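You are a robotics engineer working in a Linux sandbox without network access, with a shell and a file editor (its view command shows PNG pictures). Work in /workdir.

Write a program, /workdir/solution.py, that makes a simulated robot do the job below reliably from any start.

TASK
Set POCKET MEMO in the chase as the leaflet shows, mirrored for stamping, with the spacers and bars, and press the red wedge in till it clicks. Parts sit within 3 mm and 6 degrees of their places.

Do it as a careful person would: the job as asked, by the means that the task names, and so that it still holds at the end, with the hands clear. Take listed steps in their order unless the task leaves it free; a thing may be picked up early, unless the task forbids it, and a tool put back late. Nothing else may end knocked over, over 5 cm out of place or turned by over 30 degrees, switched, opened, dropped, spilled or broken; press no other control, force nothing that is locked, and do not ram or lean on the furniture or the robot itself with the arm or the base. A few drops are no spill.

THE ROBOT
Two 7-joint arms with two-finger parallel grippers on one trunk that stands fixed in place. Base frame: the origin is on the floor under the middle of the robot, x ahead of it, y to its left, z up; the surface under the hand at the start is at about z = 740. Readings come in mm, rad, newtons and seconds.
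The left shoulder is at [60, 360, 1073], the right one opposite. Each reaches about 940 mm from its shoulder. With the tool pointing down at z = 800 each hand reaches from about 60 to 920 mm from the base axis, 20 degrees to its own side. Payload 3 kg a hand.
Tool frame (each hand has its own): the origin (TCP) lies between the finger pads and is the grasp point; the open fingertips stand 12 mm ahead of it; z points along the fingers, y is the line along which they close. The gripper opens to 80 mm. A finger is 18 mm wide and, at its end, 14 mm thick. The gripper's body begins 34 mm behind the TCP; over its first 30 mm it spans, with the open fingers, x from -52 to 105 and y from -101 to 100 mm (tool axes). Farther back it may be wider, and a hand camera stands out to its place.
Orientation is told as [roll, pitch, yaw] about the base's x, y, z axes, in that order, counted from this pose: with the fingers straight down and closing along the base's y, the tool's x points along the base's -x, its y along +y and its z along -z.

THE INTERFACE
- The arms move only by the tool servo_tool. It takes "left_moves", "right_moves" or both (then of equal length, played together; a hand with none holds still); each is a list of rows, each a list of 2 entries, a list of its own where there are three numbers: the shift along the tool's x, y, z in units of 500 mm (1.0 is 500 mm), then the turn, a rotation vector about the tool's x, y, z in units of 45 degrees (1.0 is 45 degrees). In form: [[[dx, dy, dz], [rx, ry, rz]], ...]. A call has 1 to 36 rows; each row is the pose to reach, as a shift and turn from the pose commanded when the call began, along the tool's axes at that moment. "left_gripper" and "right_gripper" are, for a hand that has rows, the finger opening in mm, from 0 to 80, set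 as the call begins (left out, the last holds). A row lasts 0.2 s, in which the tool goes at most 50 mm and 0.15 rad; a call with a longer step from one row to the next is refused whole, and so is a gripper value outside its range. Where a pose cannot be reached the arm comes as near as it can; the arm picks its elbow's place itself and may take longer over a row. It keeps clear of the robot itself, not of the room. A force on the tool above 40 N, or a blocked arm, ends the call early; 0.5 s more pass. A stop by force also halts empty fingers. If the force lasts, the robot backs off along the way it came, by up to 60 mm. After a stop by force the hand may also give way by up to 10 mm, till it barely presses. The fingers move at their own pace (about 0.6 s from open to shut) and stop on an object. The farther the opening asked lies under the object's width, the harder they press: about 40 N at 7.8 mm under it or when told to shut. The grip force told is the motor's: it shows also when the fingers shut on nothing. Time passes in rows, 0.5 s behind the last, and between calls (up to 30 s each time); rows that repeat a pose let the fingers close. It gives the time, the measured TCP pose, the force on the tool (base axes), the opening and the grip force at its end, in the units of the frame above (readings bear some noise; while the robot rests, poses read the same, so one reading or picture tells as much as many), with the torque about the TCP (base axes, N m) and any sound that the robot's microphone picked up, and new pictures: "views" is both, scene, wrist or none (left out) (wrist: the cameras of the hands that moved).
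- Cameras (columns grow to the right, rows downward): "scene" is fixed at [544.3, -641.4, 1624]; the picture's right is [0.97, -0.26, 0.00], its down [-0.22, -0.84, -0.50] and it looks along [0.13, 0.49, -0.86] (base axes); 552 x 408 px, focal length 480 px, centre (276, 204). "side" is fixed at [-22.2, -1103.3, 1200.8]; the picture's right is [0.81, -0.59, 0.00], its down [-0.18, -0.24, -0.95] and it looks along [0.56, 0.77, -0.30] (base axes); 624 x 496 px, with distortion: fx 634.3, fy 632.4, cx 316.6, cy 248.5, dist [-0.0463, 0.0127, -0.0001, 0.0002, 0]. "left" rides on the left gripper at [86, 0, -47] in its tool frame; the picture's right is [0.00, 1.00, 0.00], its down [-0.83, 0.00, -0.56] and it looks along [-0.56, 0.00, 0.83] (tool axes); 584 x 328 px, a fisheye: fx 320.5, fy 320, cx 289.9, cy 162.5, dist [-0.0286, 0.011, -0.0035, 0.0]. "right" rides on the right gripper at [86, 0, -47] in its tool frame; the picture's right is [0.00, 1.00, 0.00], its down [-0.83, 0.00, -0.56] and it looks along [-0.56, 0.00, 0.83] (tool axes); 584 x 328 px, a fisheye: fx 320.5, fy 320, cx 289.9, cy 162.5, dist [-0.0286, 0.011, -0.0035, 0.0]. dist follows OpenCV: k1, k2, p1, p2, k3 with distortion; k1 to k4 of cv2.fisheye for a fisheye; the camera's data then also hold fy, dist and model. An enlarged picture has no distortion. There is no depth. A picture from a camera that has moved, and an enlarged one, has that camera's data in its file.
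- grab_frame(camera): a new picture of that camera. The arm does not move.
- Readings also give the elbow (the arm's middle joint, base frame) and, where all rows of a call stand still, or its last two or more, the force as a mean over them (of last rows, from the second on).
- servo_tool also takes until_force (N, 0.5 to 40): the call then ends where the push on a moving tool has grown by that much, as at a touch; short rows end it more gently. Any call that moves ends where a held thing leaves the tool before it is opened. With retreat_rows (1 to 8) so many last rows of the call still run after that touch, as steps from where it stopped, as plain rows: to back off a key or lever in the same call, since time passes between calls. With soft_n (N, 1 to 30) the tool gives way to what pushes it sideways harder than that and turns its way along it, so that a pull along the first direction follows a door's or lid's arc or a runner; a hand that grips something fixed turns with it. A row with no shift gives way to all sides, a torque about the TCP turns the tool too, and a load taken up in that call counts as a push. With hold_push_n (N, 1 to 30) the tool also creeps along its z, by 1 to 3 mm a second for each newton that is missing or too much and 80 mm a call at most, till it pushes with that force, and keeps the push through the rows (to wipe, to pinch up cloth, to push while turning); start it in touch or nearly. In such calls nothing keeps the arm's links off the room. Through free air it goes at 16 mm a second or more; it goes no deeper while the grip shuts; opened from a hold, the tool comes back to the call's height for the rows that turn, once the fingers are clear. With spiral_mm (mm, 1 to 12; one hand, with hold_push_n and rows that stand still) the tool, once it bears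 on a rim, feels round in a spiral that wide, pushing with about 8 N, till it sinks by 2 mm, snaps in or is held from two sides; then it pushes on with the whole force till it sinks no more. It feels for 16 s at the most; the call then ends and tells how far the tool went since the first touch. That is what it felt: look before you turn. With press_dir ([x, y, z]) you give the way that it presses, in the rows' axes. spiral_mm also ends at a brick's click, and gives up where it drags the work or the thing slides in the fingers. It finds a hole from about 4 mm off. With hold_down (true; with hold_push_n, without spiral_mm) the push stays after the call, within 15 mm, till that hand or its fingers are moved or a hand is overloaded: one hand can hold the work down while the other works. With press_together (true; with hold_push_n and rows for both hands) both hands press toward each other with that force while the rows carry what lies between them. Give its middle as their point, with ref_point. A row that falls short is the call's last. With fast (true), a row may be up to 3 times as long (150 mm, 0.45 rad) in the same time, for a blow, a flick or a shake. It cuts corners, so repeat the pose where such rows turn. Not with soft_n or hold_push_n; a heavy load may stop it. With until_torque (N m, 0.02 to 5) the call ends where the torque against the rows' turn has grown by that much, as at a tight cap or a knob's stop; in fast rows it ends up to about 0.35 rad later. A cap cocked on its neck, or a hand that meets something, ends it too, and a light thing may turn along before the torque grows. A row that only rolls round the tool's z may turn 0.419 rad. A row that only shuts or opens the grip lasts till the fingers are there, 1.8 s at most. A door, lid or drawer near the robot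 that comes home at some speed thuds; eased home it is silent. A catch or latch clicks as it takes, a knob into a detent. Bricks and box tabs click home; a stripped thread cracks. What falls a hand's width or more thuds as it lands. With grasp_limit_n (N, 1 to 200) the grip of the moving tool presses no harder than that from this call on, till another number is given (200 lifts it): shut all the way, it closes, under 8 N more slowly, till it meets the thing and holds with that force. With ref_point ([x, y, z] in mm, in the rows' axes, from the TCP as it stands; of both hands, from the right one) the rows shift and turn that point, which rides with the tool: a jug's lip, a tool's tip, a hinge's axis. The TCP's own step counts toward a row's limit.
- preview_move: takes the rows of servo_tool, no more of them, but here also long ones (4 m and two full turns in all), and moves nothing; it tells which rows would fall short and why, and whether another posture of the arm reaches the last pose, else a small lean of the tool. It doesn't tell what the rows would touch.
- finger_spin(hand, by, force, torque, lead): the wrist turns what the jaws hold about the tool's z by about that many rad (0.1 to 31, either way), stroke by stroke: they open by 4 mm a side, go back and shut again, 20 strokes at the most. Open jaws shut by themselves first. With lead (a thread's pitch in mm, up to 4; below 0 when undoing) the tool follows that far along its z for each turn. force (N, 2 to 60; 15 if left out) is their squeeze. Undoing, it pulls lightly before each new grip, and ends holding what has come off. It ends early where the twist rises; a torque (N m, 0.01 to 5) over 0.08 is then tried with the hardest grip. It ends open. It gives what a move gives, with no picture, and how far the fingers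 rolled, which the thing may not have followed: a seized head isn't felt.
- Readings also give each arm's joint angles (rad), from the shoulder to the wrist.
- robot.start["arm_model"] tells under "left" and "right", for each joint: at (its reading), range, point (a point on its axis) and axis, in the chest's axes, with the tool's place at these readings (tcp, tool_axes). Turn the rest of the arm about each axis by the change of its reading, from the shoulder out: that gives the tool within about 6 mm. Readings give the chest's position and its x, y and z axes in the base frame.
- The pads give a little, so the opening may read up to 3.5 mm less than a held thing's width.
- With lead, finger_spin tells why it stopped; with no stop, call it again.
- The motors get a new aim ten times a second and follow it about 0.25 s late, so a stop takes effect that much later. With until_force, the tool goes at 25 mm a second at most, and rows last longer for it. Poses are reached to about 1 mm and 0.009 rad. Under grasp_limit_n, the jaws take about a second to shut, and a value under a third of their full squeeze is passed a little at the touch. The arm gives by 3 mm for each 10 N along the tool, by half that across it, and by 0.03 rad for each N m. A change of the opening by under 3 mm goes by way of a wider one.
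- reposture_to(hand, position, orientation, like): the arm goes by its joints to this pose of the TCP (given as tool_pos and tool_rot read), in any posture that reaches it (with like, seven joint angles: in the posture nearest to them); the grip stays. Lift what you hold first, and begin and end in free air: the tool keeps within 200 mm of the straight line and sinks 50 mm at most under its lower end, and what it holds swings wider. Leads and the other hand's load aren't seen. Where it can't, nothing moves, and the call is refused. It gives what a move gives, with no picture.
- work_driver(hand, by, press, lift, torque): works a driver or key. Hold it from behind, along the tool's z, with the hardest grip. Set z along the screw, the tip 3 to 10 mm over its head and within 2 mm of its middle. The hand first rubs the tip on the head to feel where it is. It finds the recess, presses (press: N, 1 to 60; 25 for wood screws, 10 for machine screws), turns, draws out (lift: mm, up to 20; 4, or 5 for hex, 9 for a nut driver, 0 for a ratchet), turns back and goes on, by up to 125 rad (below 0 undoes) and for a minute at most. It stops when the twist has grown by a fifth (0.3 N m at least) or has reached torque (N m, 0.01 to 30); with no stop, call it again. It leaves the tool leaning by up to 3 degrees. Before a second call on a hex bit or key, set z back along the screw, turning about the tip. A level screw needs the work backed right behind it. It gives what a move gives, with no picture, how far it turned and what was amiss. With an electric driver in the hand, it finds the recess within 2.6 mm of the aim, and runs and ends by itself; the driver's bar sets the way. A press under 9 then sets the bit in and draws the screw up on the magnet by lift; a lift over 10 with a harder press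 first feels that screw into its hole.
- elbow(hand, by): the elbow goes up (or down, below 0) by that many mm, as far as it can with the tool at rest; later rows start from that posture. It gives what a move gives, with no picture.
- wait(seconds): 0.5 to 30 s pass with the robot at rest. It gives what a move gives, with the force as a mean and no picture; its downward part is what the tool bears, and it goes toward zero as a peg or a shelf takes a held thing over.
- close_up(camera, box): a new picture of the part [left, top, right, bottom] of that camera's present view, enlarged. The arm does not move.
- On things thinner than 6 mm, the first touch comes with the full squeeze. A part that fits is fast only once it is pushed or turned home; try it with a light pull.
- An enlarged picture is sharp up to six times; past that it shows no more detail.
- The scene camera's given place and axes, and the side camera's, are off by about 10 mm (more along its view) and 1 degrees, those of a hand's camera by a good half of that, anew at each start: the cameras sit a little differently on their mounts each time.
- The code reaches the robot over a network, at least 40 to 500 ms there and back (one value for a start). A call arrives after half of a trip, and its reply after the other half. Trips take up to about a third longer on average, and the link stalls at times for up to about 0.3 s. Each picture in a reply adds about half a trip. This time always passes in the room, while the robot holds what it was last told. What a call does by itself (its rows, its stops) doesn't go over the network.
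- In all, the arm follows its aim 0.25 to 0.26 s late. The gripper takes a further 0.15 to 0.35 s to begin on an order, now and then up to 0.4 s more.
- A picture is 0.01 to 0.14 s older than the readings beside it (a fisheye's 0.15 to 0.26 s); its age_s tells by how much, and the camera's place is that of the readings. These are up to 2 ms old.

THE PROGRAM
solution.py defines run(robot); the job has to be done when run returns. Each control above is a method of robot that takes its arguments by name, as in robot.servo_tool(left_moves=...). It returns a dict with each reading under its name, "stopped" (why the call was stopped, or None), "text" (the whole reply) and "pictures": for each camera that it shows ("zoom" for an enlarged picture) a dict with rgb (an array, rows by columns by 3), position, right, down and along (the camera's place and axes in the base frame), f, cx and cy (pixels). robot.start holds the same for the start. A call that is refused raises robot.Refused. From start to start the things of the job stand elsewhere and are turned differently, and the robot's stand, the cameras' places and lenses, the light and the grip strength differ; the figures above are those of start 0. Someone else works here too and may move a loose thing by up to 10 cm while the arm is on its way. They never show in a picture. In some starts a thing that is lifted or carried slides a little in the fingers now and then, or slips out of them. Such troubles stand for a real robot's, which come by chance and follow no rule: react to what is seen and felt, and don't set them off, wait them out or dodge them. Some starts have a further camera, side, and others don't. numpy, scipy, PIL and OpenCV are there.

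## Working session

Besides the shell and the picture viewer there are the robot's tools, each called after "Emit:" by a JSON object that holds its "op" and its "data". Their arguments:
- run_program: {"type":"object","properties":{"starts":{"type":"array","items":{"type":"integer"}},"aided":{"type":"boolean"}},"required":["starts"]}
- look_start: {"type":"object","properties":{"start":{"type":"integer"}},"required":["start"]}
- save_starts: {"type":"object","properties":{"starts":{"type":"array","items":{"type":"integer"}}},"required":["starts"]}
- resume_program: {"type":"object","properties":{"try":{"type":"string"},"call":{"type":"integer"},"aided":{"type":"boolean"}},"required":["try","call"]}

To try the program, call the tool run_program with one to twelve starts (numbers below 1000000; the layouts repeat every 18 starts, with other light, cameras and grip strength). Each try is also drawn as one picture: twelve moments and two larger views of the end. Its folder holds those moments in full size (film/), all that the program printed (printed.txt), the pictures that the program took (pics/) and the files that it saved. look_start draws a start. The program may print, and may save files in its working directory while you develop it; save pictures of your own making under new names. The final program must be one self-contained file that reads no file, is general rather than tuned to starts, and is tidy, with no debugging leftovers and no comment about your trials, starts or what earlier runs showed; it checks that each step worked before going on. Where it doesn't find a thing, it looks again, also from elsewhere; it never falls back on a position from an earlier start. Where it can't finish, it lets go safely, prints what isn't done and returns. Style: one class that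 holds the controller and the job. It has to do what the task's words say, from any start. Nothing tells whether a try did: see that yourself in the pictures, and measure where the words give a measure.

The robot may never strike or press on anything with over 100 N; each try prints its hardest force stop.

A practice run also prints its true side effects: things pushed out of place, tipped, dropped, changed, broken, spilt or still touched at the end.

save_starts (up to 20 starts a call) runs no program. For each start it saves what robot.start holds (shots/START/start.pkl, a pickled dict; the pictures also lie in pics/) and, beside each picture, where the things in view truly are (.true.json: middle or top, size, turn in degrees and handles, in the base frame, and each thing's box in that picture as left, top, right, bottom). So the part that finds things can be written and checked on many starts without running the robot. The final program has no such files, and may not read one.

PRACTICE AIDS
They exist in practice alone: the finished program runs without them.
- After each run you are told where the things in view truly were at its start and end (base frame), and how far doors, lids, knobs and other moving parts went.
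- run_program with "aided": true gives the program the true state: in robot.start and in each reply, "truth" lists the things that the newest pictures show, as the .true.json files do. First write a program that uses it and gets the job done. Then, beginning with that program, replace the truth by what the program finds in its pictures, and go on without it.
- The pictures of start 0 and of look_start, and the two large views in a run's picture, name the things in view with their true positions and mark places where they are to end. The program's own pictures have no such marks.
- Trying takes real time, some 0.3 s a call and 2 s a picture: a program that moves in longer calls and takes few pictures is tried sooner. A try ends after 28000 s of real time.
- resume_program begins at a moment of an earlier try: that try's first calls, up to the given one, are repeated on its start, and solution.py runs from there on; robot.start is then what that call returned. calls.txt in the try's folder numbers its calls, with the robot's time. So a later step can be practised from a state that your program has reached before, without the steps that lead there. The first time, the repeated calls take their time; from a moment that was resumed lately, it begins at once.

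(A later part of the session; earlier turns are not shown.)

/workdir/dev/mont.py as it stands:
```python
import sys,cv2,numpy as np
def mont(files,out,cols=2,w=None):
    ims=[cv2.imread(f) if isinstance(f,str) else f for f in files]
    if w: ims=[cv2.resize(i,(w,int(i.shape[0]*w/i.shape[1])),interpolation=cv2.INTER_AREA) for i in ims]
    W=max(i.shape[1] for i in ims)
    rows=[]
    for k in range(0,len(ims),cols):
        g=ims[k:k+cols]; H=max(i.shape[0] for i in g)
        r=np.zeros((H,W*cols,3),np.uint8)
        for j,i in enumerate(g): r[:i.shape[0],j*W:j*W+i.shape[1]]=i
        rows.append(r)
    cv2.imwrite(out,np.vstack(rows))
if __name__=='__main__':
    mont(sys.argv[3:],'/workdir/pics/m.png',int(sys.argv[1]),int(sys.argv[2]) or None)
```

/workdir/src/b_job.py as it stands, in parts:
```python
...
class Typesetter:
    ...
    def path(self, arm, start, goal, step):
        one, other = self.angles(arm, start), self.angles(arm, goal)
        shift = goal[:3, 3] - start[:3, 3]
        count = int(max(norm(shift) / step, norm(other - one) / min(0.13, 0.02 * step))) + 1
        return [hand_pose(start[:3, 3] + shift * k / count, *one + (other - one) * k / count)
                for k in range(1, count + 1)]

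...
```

Emit:
{"op": "resume_program", "data": {"try": "024_start3", "call": 63, "aided": true}}

```text
start 3: the program crashed; ended at 621 s after 202 calls; force stops 0; side effects: none; picture: runs/027_start3/film.png
truly, at the start (base frame, mm): letter p type middle [776.0, -405.0, 752.0], turned 165.0 degrees; letter o type middle [767.0, -459.0, 752.0], turned -50.0 degrees; letter c type middle [634.0, 263.0, 752.0], turned 0.0 degrees; letter k type middle [507.0, -339.0, 752.0], turned -52.0 degrees; letter e type middle [480.0, 45.0, 752.0], turned -129.0 degrees; letter t type middle [527.0, -63.0, 752.0], turned -94.0 degrees; blank spacer middle [720.0, -318.0, 752.0], turned 171.0 degrees; letter m type middle [460.0, -48.0, 752.0], turned -45.0 degrees; letter e type middle [731.0, -138.0, 752.0], turned -175.0 degrees; letter m type middle [372.0, 63.0, 752.0], turned -176.0 degrees; letter o type middle [461.0, -293.0, 752.0], turned 122.0 degrees; blank spacer middle [511.0, -174.0, 748.0], turned -158.0 degrees; wide bar middle [435.0, 305.0, 747.0], turned 22.0 degrees; narrow bar middle [658.0, -440.0, 747.0], turned -23.0 degrees; locking wedge middle [495.0, -415.0, 748.0], turned 35.0 degrees; letter f type middle [595.0, -220.0, 756.0], turned -95.0 degrees
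truly, at the end (base frame, mm): 
Traceback (most recent call last):
  File "solution.py", line 1382, in run
    s.travel(arm,s.viewpoint(arm,place,185,s.mid_yaw(arm,place)+(yaw-25)*DEG,-7*DEG,pull=3),80); vs.append(strip(s.picture(arm,place,75))); T+=_S.truth
    ~~~~~~~~^^^^^^^^^^^^^^^^^^^^^^^^^^^^^^^^^^^^^^^^^^^^^^^^^^^^^^^^^^^^^^^^^^^^^^^^^^^^^^^^^^^
  File "solution.py", line 669, in travel
    self.park(other)
    ~~~~~~~~~^^^^^^^
  File "solution.py", line 689, in park
    self.travel(arm, arm.rest)
    ~~~~~~~~~~~^^^^^^^^^^^^^^^
  File "solution.py", line 686, in travel
    raise LookupError(f"the {arm.name} hand was stopped on its way")
LookupError: the left hand was stopped on its way
```

```bash
cd /workdir && grep -E "DATA|skip|END" runs/027_start3/log.txt | cut -c1-200; ls -la runs/027_start3/*.pkl | tail -3;  python3 - <<'E'
import sys; sys.path.insert(0,'dev')
from load import *
d=pickle.load(open('runs/027_start3/data.pkl','rb'))
mont([np.clip(c[2][1].image[:,:,::-1],0,255).astype(np.uint8) for c in d['close']],'pics/m.png',4,280)
E
```

```text
skip T something is in the way of the fingers at the T
DATA E [581. -60. 756.] None
DATA O [ 562. -100.  756.] None
DATA C [554. 116. 756.] None
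-rw-r--r-- 1 agent agent 6768 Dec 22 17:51 runs/027_start3/fit0185.pkl
-rw-r--r-- 1 agent agent 7614 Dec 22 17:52 runs/027_start3/fit0197.pkl
-rw-r--r-- 1 agent agent 6547 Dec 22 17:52 runs/027_start3/fit0199.pklTraceback (most recent call last):
  File "<stdin>", line 3, in <module>
FileNotFoundError: [Errno 2] No such file or directory: 'runs/027_start3/data.pkl'
```

```bash
cd /workdir && ls && wc -l src/*.py dev/*.py && cat src/a_vision.py
```

```text
build.py
dev
ed.py
lg.sh
pics
runs
seg.sh
shots
sm.sh
solution.py
src
start0
   492 src/a_vision.py
   794 src/b_job.py
    22 dev/base0.py
    45 dev/base1.py
    57 dev/base2.py
    40 dev/cal0.py
    40 dev/cal1.py
    89 dev/collect.py
    27 dev/fit0.py
    46 dev/glyph0.py
    34 dev/glyph1.py
    39 dev/load.py
    14 dev/mont.py
    25 dev/plan.py
    22 dev/scatter.py
     9 dev/st.py
    17 dev/t1.py
    13 dev/t2.py
    12 dev/t3.py
    16 dev/t4.py
    16 dev/t5.py
    12 dev/t6.py
    74 dev/tail.py
    31 dev/vis0.py
  1986 total
"""Sets POCKET MEMO in a type chase as the leaflet shows and locks it with the wedge.

Lengths are in mm, angles in rad, and poses are 4 x 4 matrices in the base frame.
A part's frame lies in the middle of its body: x along the line of type, y toward
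the head of the letter, z up.  The chase's frame lies in the middle of its floor,
with y toward its tab.
"""
from functools import lru_cache
from itertools import product
from types import SimpleNamespace

import cv2
import numpy as np
from numpy.linalg import inv, norm
from scipy import ndimage
from scipy.optimize import least_squares
from scipy.spatial.transform import Rotation

DEG = np.pi / 180
UP = np.array([0.0, 0.0, 1.0])

# The kit.  N and F are spare sorts, known only so that they are left alone.
SIZE = {
    "P": (15.0, 22, 22), "O": (18.8, 22, 22), "C": (16.6, 22, 22), "K": (17.7, 22, 22),
    "E": (14.0, 22, 22), "T": (15.8, 22, 22), "M": (21.2, 22, 22),
    "N": (19.6, 22, 22), "F": (13.0, 22, 22),
    "spacer": (11.4, 22, 17), "wide bar": (98, 16, 14), "narrow bar": (98, 10, 14),
    "wedge": (50, 14, 17),
}
RELIEF = 1.3
GLYPH = {  # outlines of the mirrored faces, with the metal to the left
    "P": ["6.3,8.5 -1.2,8.5 -3.7,7.8 -5.5,5.9 -6.3,3 -5.6,.3 -3.5,-1.8 -1.1,-2.4 3.5,-2.4"
          " 3.5,-8.5 6.3,-8.5",
          "3.5,5.7 3.5,.4 -1,.4 -2.8,1.3 -3.4,3 -2.8,4.8 -1,5.7"],
    "O": ["8.1,2.9 7.3,5.7 5.3,7.7 2.6,8.5 -2.6,8.5 -5.3,7.7 -7.3,5.7 -8.1,2.9 -8.1,-2.9"
          " -7.3,-5.7 -5.3,-7.7 -2.6,-8.5 2.6,-8.5 5.3,-7.7 7.3,-5.7 8.1,-2.9",
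          "5.3,2.8 5.3,-2.8 4.4,-4.8 2.4,-5.7 -2.4,-5.7 -4.4,-4.8 -5.3,-2.8 -5.3,2.8"
          " -4.4,4.8 -2.4,5.7 2.4,5.7 4.4,4.8"],
    "C": ["7.1,3.6 5.5,6.7 2,8.5 -2.4,8.5 -5.4,6.7 -7.2,3 -4.9,2.1 -3.5,4.7 -1.9,5.7 1.2,5.7"
          " 3.1,5 4.3,3.2 4.3,-3.2 3.1,-5 1.2,-5.7 -1.9,-5.7 -3.5,-4.7 -4.9,-2.1 -7.2,-3"
          " -5.4,-6.7 -2.4,-8.5 2,-8.5 5.5,-6.7 7.1,-3.6"],
    "K": ["7.6,8.5 4.8,8.5 4.8,.9 -4.4,8.5 -7.6,8.5 -7.6,7.5 -.1,1.2 -7.6,-7.5 -7.6,-8.5"
          " -4.8,-8.5 2.1,-.5 4.8,-2.8 4.8,-8.5 7.6,-8.5"],
    "E": ["5.8,8.5 -5.8,8.5 -5.8,5.7 3,5.7 3,1.4 -4.5,1.4 -4.5,-1.4 3,-1.4 3,-5.7 -5.8,-5.7"
          " -5.8,-8.5 5.8,-8.5"],
    "T": ["6.7,8.5 -6.7,8.5 -6.7,5.7 -1.4,5.7 -1.4,-8.5 1.4,-8.5 1.4,5.7 6.7,5.7"],
    "M": ["9.4,8.4 6.6,8.4 6.5,7.3 0,-1.1 -6.5,7.3 -6.6,8.4 -9.4,8.4 -9.4,-8.5 -6.6,-8.5"
          " -6.6,2.9 0,-5.8 6.6,2.9 6.6,-8.5 9.4,-8.5"],
    "N": ["8.6,8.4 5.8,8.4 5.8,7.6 -5.8,-3.7 -5.8,8.4 -8.6,8.4 -8.6,-8.4 -5.8,-8.4 -5.8,-7.6"
          " 5.8,3.7 5.8,-8.4 8.6,-8.4"],
    "F": ["5.3,8.5 -5.3,8.5 -5.3,5.7 2.5,5.7 2.5,1.4 -4.1,1.4 -4.1,-1.4 2.5,-1.4 2.5,-8.5"
          " 5.3,-8.5"],
}
INNER_WIDTH, INNER_DEPTH, WALL, WALL_HEIGHT, FLOOR_HEIGHT = 99.0, 85.0, 12.0, 11.0, 8.0
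GALLEY_WIDTH, GALLEY_FLOOR, GALLEY_RIM = 190.0, 4.0, 9.0
LEAFLET_WIDTH, LEAFLET_LENGTH, LEAFLET_SLOPE = 420.0, 325.0, 55 * DEG

# Weights on the logarithms of red, green and blue under which a material stands out.
BRIGHT, DARK, STEEL, RED, BRASS, GREY = (1, 0, 0), (-1, 0, 0), (0, 0, 1), (1, -1, 0), (1, 0, -1), (-1, 0, 1)
COLOURS = {"spacer": [STEEL, GREY], "narrow bar": [STEEL, GREY], "wide bar": [DARK], "wedge": [RED]}

# The leaflet's steps: the lines from the tab down, each from right to left.
LINES = [["P", "O", "C", "K", "E", "T"], ["wide bar"], ["spacer", "M", "E", "M", "O", "spacer"],
         ["narrow bar"], ["wedge"]]

# The robot.
TIP, PAD_HALF_WIDTH, FINGER_THICKNESS = 12.0, 9.0, 14.5
SWING = 9.0  # how far each finger may swing out as it lets go, whatever opening is asked
FINGERS_DOWN = np.diag([-1.0, 1.0, -1.0, 1.0])
WRIST_BACK, WRIST_ASIDE, ARM_LENGTH = 207.0, 88.0, 714.0
TABLE_GUESS = 740.0
CARRY_HEIGHT = 70.0


# ---------------------------------------------------------------- geometry

def frame(position=(0, 0, 0), yaw=0.0, pitch=0.0, roll=0.0):
    pose = np.eye(4)
    pose[:3, :3] = Rotation.from_euler("xyz", [roll, pitch, yaw]).as_matrix()
    pose[:3, 3] = position
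    return pose


MOUNT = frame((86, 0, -47), yaw=np.pi / 2, roll=-34.3 * DEG)  # the camera on its hand, as drawn
RESTINGS = [frame(pitch=pitch * DEG, roll=roll * DEG)  # a part on each of its faces, the three kinds first
            for pitch, roll in ((0, 0), (90, 0), (0, 90), (-90, 0), (0, -90), (0, 180))]


def apply(pose, points):
    return np.asarray(points, float) @ pose[:3, :3].T + pose[:3, 3]


def nudged(pose, change):
    """The pose shifted by change[:3] and turned about its origin by change[3:], in base axes."""
    result = pose.copy()
    result[:3, 3] += change[:3]
    if len(change) > 3:
        result[:3, :3] = Rotation.from_rotvec(change[3:]).as_matrix() @ pose[:3, :3]
    return result


def heading(vector):
    return np.arctan2(vector[1], vector[0])


def wrap(angle, period=2 * np.pi):
    return (angle + period / 2) % period - period / 2


def hidden(points, eye, solids):
    """Which points a list of (pose, size) boxes hides from the eye."""
    result = np.zeros(len(points), bool)
    for pose, size in solids:
        start = apply(inv(pose), points)
        ray = apply(inv(pose), eye) - start
        ray = ray / norm(ray, axis=1, keepdims=True) + 1e-9
        half = np.array(size) / 2 - 0.05
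        one, other = (-half - start) / ray, (half - start) / ray
        enter, leave = np.minimum(one, other).max(1), np.maximum(one, other).min(1)
        result |= leave > np.maximum(enter, 1.0)
    return result


def clearance(points, solids):
    """The distance of each point from the nearest of the boxes, below zero inside one."""
    result = np.full(np.shape(points)[:-1], np.inf)
    for pose, size in solids:
        beyond = abs((points - pose[:3, 3]) @ pose[:3, :3]) - np.array(size) / 2
        distance = norm(np.maximum(beyond, 0), axis=-1) + np.minimum(beyond.max(-1), 0)
        result = np.minimum(result, distance)
    return result


def placed(pose, solids):
    return [(pose @ local, size) for local, size in solids]


def hand_pose(position, yaw=0.0, tilt=0.0, roll=0.0):
    """A pose of the tool.  A positive tilt lifts the camera's side of the hand."""
    return frame(position, yaw, tilt, roll) @ FINGERS_DOWN


def finger_points(opening):
    across = [(y, z) for y in (0, 7, FINGER_THICKNESS) for z in (TIP, 4, -5)] + [(21, -14), (27, -23)]
    return np.array([(x * PAD_HALF_WIDTH, side * (opening / 2 + y), z)
                     for x in (-1, 0, 1) for side in (-1, 1) for y, z in across])


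BODY_POINTS = np.array([*product((-22, 22), np.linspace(-101, 101, 9), [-35]),
                        *product((-33, 33), (-103, 0, 103), [-100]),
                        *product((-55, 80, 108), (-16, 16), (-40, -82))], float)
PAD_POINTS = np.array([*product(range(-8, 9, 2), [0], range(-5, 12, 2))], float)  # 4 square mm each


def finger_solids(opening):
    solids = []
    for side in (-1, 1):
        solids.append((frame((0, side * (opening / 2 + 8), 1.5)), (19.5, 15.2, 22.5)))
        solids.append((frame((0, side * (opening / 2 + 18), -21)), (23, 20, 32)))
    return solids


# ---------------------------------------------------------------- edge models

def edge_pieces(start, end, faces, polarity, length):
    """Cuts an edge into rows of (start, end, the normals of its two faces, polarity)."""
    start, end = np.array(start, float), np.array(end, float)
    count = max(1, round(norm(end - start) / length))
    inset = min(0.12, 1.5 / norm(end - start))
    cuts = start + np.linspace(inset, 1 - inset, count + 1)[:, None] * (end - start)
    return [(a, b, *faces, polarity) for a, b in zip(cuts, cuts[1:])]


def box_edges(width, depth, bottom, top, length, polarity=0, hollow=False):
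    corners = [(width / 2, depth / 2), (-width / 2, depth / 2), (-width / 2, -depth / 2), (width / 2, -depth / 2)]
    sides = np.array([(0, 1, 0), (-1, 0, 0), (0, -1, 0), (1, 0, 0)]) * (-1 if hollow else 1)
    rows = []
    for i in range(4):
        a, b = corners[i - 1], corners[i]
        rows += edge_pieces((*a, top), (*b, top), (UP, sides[i - 1]), polarity, length)
        if not hollow:
            rows += edge_pieces((*a, bottom), (*b, bottom), (-UP, sides[i - 1]), 0, length)
            rows += edge_pieces((*b, bottom), (*b, top), (sides[i - 1], sides[i]), 0, length)
    return rows


@lru_cache(None)
def model(kind):
    """The edges and the solid boxes of a part or of the chase, in its own frame."""
    if kind == "chase":
        width, depth = INNER_WIDTH + 2 * WALL, INNER_DEPTH + 2 * WALL
        rows = box_edges(width, depth, -FLOOR_HEIGHT, WALL_HEIGHT, 9)
        rows += box_edges(INNER_WIDTH, INNER_DEPTH, 0, WALL_HEIGHT, 9, hollow=True)
        solids = [(frame((0, 0, -FLOOR_HEIGHT / 2)), (width, depth, FLOOR_HEIGHT)),
                  (frame((0, depth / 2 + 7, -2)), (40, 14, 12))]
        for side in (-1, 1):
            solids.append((frame((side * (width - WALL) / 2, 0, WALL_HEIGHT / 2)), (WALL, depth, WALL_HEIGHT)))
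            solids.append((frame((0, side * (depth - WALL) / 2, WALL_HEIGHT / 2)), (width, WALL, WALL_HEIGHT)))
    else:
        width, depth, height = SIZE[kind]
        rows = box_edges(width, depth, -height / 2, height / 2, 3.5 + width / 30, -(kind in GLYPH))
        for outline in outlines(kind):
            points = [(x, y, height / 2 + RELIEF) for x, y in outline]
            for a, b in zip(points, points[1:] + points[:1]):
                if norm(np.subtract(a, b)) > 1.7:
                    rows += edge_pieces(a, b, (UP, UP), 1, 4)
        solids = [(frame(), SIZE[kind])]
    start, end, face, other, polarity = (np.array(column, float) for column in zip(*rows))
    return SimpleNamespace(start=start, end=end, faces=np.stack([face, other], 1), polarity=polarity,
                           solids=solids, radius=norm(start, axis=1).max())


def outlines(kind):
    return [np.array([point.split(",") for point in text.split()], float) for text in GLYPH.get(kind, [])]


# ---------------------------------------------------------------- fitting models to pictures

def project(view, points):
    local = apply(inv(view.camera), points)
    return view.centre + view.focal * local[..., :2] / np.maximum(local[..., 2:], 1.0)


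def scan_edges(view, shape, pose, solids, reach):
    """The contrast across each visible edge of a model, up to reach mm to either side."""
    start, end = apply(pose, shape.start), apply(pose, shape.end)
    eye = view.camera[:3, 3]
    sight = eye - (start + end) / 2
    facing = np.einsum("nij,nj->ni", shape.faces @ pose[:3, :3].T, sight / norm(sight, axis=1, keepdims=True))
    a, b = project(view, start), project(view, end)
    limit = np.array(view.image.shape[1::-1]) - 4
    solids = solids + view.fingers + placed(pose, shape.solids)
    keep = (facing.max(1) > 0.08) & (norm(b - a, axis=1) > 1.5)
    keep &= (np.minimum(a, b) > 3).all(1) & (np.maximum(a, b) < limit).all(1)
    keep &= ~hidden(start, eye, solids) & ~hidden(end, eye, solids)
    if keep.sum() < 6:
        return None
    a, along = a[keep], (b - a)[keep]
    normal = along[:, ::-1] * (1, -1) / norm(along, axis=1, keepdims=True)
    scale = view.focal / max(apply(inv(view.camera), pose[:3, 3])[2], 30)
    steps = int(2 * max(reach * scale, 2.5))
    offsets = np.arange(-steps, steps + 1) / 2
    grid = (a[:, None, None] + np.linspace(0, 1, 10)[:, None, None] * along[:, None, None]
            + offsets[:, None] * normal[:, None, None]).reshape(-1, len(offsets), 2).astype(np.float32)
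    colours = cv2.remap(view.image, grid, None, cv2.INTER_LINEAR, borderMode=cv2.BORDER_REPLICATE)
    colours = colours.reshape(len(a), 10, -1, 3).mean(1)
    slope = 2 * np.gradient(colours, axis=1)
    contrast = norm(slope, axis=2) * (slope[..., 0] * shape.polarity[keep, None] >= 0)
    points = ((start + end) / 2)[keep]
    return SimpleNamespace(points=points, pixels=project(view, points), normal=normal, offsets=offsets,
                           colours=colours, contrast=contrast, scale=scale, outline=facing.min(1)[keep] < 0)


def nearest_edges(scan):
    """The offset in pixels of the likeliest edge in each scanned strip, and a weight for it."""
    contrast, offsets = scan.contrast, scan.offsets
    strength = contrast / (contrast + 5)
    peak = (contrast[:, 1:-1] >= contrast[:, :-2]) & (contrast[:, 1:-1] > contrast[:, 2:])
    merit = peak * (strength * np.exp(-(offsets / offsets[-1]) ** 2))[:, 1:-1]
    rows, best = np.arange(len(contrast)), merit.argmax(1) + 1
    before, at, after = (contrast[rows, best + k] for k in (-1, 0, 1))
    between = np.clip((before - after) / np.minimum(before - 2 * at + after, -1e-6), -1, 1) / 4
    return offsets[best] + between, strength[rows, best] * (merit.max(1) > 0) * (at > 1.2)


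def chase_outline(view, scan, pose):
    """Like nearest_edges, but coarse: where the table's colour gives way to the chase's grey."""
    inward = np.sign(((project(view, pose[:3, 3]) - scan.pixels) * scan.normal).sum(1))
    rise = ndimage.gaussian_filter1d(np.log(scan.colours + 12) @ GREY, 3, order=1) * inward[:, None]
    outer = (abs(apply(inv(pose), scan.points)[:, :2]) > (INNER_WIDTH / 2 + 5, INNER_DEPTH / 2 + 5)).any(1)
    return scan.offsets[rise.argmax(1)], 1.0 * (scan.outline & outer)


def edge_motion(view, scan, origin):
    """How far each scanned edge moves in the picture for a small shift and turn of its model."""
    moves = [np.broadcast_to(axis, scan.points.shape) for axis in np.eye(3)]
    moves += [np.cross(axis, scan.points - origin) for axis in np.eye(3)]
    return np.stack([((project(view, scan.points + 1e-3 * move) - scan.pixels) * scan.normal).sum(1) * 1e3
                     for move in moves], 1)


def fit(views, kind, pose, solids=(), reach=4.0, turn=8 * DEG, axes=np.eye(3), slack=(0.7, 0.002)):
    """Lays a model's edges on those in the views; gives the pose and the share of edges found.

    The pose is searched along the first two axes and about the third.  Slack is how far
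    (mm, rad) it may be expected to lie out of that plane.
    """
    shape, solids = model(kind), list(solids)
    basis = np.kron(np.eye(2), axes)
    lost = SimpleNamespace(pose=pose, share=0.0, strength=0.0, sought=0)
    step = max(0.3, reach / 12)
    shifts = np.linspace(-reach, reach, 2 * round(reach / step) + 1)
    turns = np.linspace(-turn, turn, 2 * min(12, int(np.ceil(turn * shape.radius / step / 1.5))) + 1)
    trials = np.array([(x, y, 0, 0, 0, angle) for x, y, angle in product(shifts, shifts, turns)]) @ basis.T
    votes = np.zeros(len(trials))
    for view in views:
        scan = scan_edges(view, shape, pose, solids, 1.5 * reach + turn * shape.radius)
        if scan:
            strength = scan.contrast / (scan.contrast + 6)
            strength = ndimage.maximum_filter1d(strength, 2 * round(step * scan.scale) + 1, axis=1)
            index = np.rint(2 * edge_motion(view, scan, pose[:3, 3]) @ trials.T).astype(int)
            index = np.clip(index + len(scan.offsets) // 2, 0, len(scan.offsets) - 1)
            votes += np.take_along_axis(strength, index, 1).sum(0)
    pose = nudged(pose, trials[votes.argmax()])

    prior = basis @ np.diag(np.array([3, 3, slack[0], slack[1], slack[1], 0.2]) ** -2.0) @ basis.T
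    moved = np.zeros(6)
    for width in (2 * step, 0.5, 0.35, 0.3, 0.3):
        matrix, pull, found = prior.copy(), -prior @ moved, []
        for view in views:
            scan = scan_edges(view, shape, pose, solids, width)
            if scan:
                offset, weight = nearest_edges(scan)
                motion = edge_motion(view, scan, pose[:3, 3])
                found += list(weight * (abs(offset) < max(1.0, 0.17 * scan.scale)))
                weight = weight / (1 + (2.5 * offset / scan.offsets[-1]) ** 2)
                matrix += motion.T @ (motion * weight[:, None])
                pull += motion.T @ (offset * weight)
        if not found:
            return lost
        change = np.linalg.solve(matrix, pull)
        pose, moved = nudged(pose, change), moved + change
    return SimpleNamespace(pose=pose, share=np.mean(np.sign(found)), strength=np.mean(found), sought=len(found))


def fit_mount(views, mount, chase, floor=None):
    """Finds how a camera sits on its hand, and where the chase lies, from several views of it.

    With the felt height of the chase's floor, it refines an earlier result.
    """
    def unpack(x):
        seat = mount @ nudged(frame(), x[:6])
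        for view in views:
            view.camera = view.tool @ seat
        return seat, nudged(chase, (*x[6:9], 0, 0, x[9]))

    def misfit(x):
        pose = unpack(x)[1]
        errors = [((project(view, apply(pose, points)) - pixels) * normal).sum(1) * weight
                  for view, points, pixels, normal, weight in edges]
        height = x[8] / 3 if floor is None else (pose[2, 3] - floor) * 4
        return np.concatenate(errors + [x[:3] / 8, x[3:6] / 0.02, [height]])

    state = np.zeros(10)
    if floor is not None:
        state[8] = floor - chase[2, 3]
        state[:3] = -state[8] * mount[2, :3]
    for reach in (25, 15, 8, 4, 1.5, 0.7, 0.7, 0.7) if floor is None else (1.5, 0.7, 0.7):
        pose = unpack(state)[1]
        edges = []
        for view in views:
            scan = scan_edges(view, model("chase"), pose, [], reach)
            if scan:
                offset, weight = chase_outline(view, scan, pose) if reach > 2 else nearest_edges(scan)
                edges.append((view, apply(inv(pose), scan.points), scan.pixels + offset[:, None] * scan.normal,
                              scan.normal, np.sqrt(weight)))
        state = least_squares(misfit, state, loss="soft_l1" if reach > 10 else "cauchy", f_scale=max(0.5, reach / 5),
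                              x_scale=[1, 1, 1, .01, .01, .01, 1, 1, 1, .01]).x
    seat, pose = unpack(state)
    return seat, fit(views, "chase", pose, reach=0.6, turn=0)


# ---------------------------------------------------------------- finding things in pictures

def top_view(view, centre, half, step):
    """The logarithm of the view's colours on a level square (columns along x); NaN where unseen."""
    ticks = np.arange(-round(half / step), round(half / step) + 1) * step
    points = np.stack([*np.meshgrid(ticks, ticks), np.zeros((len(ticks),) * 2)], -1) + centre
    blur = 0.4 * step * view.focal / norm(view.camera[:3, 3] - centre)
    image = np.log(cv2.GaussianBlur(view.image, (0, 0), max(blur - 0.4, 0.1)) + 12)
    for pose, size in view.fingers:
        corners = apply(pose, np.array(list(product((-0.55, 0.55), repeat=3))) * size)
        cv2.fillConvexPoly(image, cv2.convexHull(project(view, corners).astype(np.int32)), (np.nan,) * 3)
    return cv2.remap(image, project(view, points).astype(np.float32), None, cv2.INTER_LINEAR,
                     borderValue=(np.nan,) * 3)


def pattern(width, depth, polygons, step):
    """A picture of polygons (ones) on a rectangle of ground (zeros), columns along x."""
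    count = np.array([round(width / step), round(depth / step)])
    fine = np.zeros(8 * count[::-1], np.uint8)
    cv2.fillPoly(fine, [np.rint(np.array(p) * 8 / step + 4 * count - 0.5).astype(np.int32) for p in polygons], 255)
    coarse = cv2.resize(fine.astype(np.float32) / 255, tuple(count), interpolation=cv2.INTER_AREA)
    return cv2.GaussianBlur(coarse, (0, 0), 0.6)


def rectangle(width, depth, y=0.0):
    return np.array([(1, 1), (-1, 1), (-1, -1), (1, -1)]) * (width / 2, depth / 2) + (0, y)


def match(top, centre, step, colour, patterns, yaws, least, faint=0.1):
    """Where named patterns show in a top view, as (score, name, pose), the best first.

    Contrast below about faint counts for little.
    """
    image = (top @ np.array(colour, np.float32))
    middle = (len(image) - 1) / 2
    side = int(1.42 * len(image))
    chequer = (np.indices((side, side)).sum(0) % 2 * 2 - 1).astype(np.float32)
    hits = []
    for yaw in yaws:
        turn = frame(yaw=yaw)[:2, :2]
        turned = cv2.warpAffine(image, np.c_[turn, middle - turn @ np.full(2, (side - 1) / 2)], (side, side),
                                flags=cv2.INTER_LINEAR | cv2.WARP_INVERSE_MAP, borderValue=np.nan)
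        left, upper, width, height = cv2.boundingRect(np.isfinite(turned).astype(np.uint8))
        turned = np.where(np.isfinite(turned), turned + faint * chequer, np.nanmean(image) + 2 * chequer)
        turned = turned[upper:upper + height, left:left + width].astype(np.float32)
        for name, picture in patterns.items():
            if height <= len(picture) or width <= picture.shape[1]:
                continue
            score = cv2.matchTemplate(turned, picture, cv2.TM_CCOEFF_NORMED)
            for row, column in np.argwhere((score > least) & (score == cv2.dilate(score, np.ones((9, 9))))):
                pixel = np.array([left + column, upper + row]) + (np.array(picture.shape[::-1]) - side) / 2
                hits.append((score[row, column], name, frame(centre + (*(turn @ pixel * step), 0), yaw)))
    return sorted(hits, key=lambda hit: -hit[0])


def distinct(hits, distance):
    kept = []
    for hit in hits:
        if all(norm(hit[2][:2, 3] - other[2][:2, 3]) > distance for other in kept):
            kept.append(hit)
    return kept


def along_sight(view, point, height):
    """The place at that height on the line of sight through a point."""
    eye = view.camera[:3, 3]
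    return eye + (point - eye) * (height - eye[2]) / (point[2] - eye[2])


def find_chase(top, centre, step, yaws):
    """The rough pose of the chase in a top view, or None."""
    width, depth = INNER_WIDTH + 2 * WALL, INNER_DEPTH + 2 * WALL
    shape = {"chase": pattern(width + 20, depth + 20, [rectangle(width + 2, depth + 2)], step)}
    hits = match(top, centre, step, np.add(GREY, np.multiply(DARK, 0.4)), shape, yaws, 0.55)
    return hits[0][2] if hits else None


def find_galleys(top, centre, step):
    shape = {"galley": pattern(GALLEY_WIDTH + 24, GALLEY_WIDTH + 24, [rectangle(GALLEY_WIDTH, GALLEY_WIDTH)], step)}
    hits = match(top, centre, step, GREY, shape, np.arange(-45, 45, 2) * DEG, 0.6)
    return [pose for _, _, pose in distinct(hits, 150)]


def find_leaflet(top, centre, step, chase):
    """The middle of the leaflet's lower edge, with y pointing away from the chase, or None."""
    shape = {"foot": pattern(LEAFLET_WIDTH + 50, 36, [rectangle(LEAFLET_WIDTH, 18, 9)], step)}
    yaws = heading(chase[:, 0]) + np.arange(-40, 40, 1.5) * DEG
    for _, _, pose in match(top, centre, step, STEEL, shape, yaws, 0.5):
        if 90 < apply(inv(chase), pose[:3, 3])[1] < 330:
            return pose
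    return None


def find_types(view, centre, half, table):
    """Upright types within half of centre, as (score, letter, pose of the face at a nominal height)."""
    def search(middle, reach, step, turn, least):
        faces = {letter: pattern(SIZE[letter][0] - 0.5, 21, outlines(letter), step) for letter in GLYPH}
        return match(top_view(view, middle, reach, step), middle, step, BRIGHT, faces,
                     np.arange(0, 360, turn) * DEG, least, faint=0.12)

    rough = distinct(search(np.array([*centre[:2], table + 25]), half, 1.0, 15, 0.62), 9)
    hits = [hit for _, _, pose in rough for hit in search(pose[:3, 3], 20, 0.4, 5, 0.74)[:1]]
    return distinct(sorted(hits, key=lambda hit: -hit[0]), 9)


def extent(kind, pose):
    """How far a part reaches along the base axes."""
    return abs(pose[:3, :3]) @ SIZE[kind]


def find_blocks(view, centre, half, table, kind):
    """Likely places of a plain block, as (score, index of its resting, pose of the top face)."""
    step, turn = (1.0, 15) if max(SIZE[kind]) < 30 else (1.5, 4)
    middle = np.array([*centre[:2], table + 15])
    top = top_view(view, middle, half, step)
    sizes = {index: extent(kind, rest)[:2] for index, rest in enumerate(RESTINGS) if extent(kind, rest)[2] < 30}
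    faces = {index: pattern(*size + 10, [rectangle(*size)], step) for index, size in sizes.items()}
    outward = np.array([(1, 0), (-1, 0)] + [(0, 1), (0, -1)] * 3)
    stations = outward / 2 + [(x, 0) for x in (0, 0, -0.3, -0.3, 0, 0, 0.3, 0.3)]
    hits = []
    for colour in COLOURS.get(kind, [BRASS]):
        image = cv2.GaussianBlur(top @ np.array(colour, np.float32), (3, 3), 0)
        for score, index, pose in match(top, middle, step, colour, faces, np.arange(0, 180, turn) * DEG, 0.4, 0.06):
            spots = stations * sizes[index] + np.array([-3, 2.5, 5, 9])[:, None, None] * outward
            pixels = (spots @ pose[:2, :2].T + pose[:2, 3] - middle[:2]) / step + (len(top) - 1) / 2
            inside, *around = ndimage.map_coordinates(image, pixels.T[::-1], order=0, cval=np.nan).T
            least = np.min(inside - np.min(around, axis=0))
            if least > 0:
                hits.append((score * least / (least + 0.04), index, pose))
    return distinct(sorted(hits, key=lambda hit: -hit[0]), 0.3 * max(SIZE[kind]))
```

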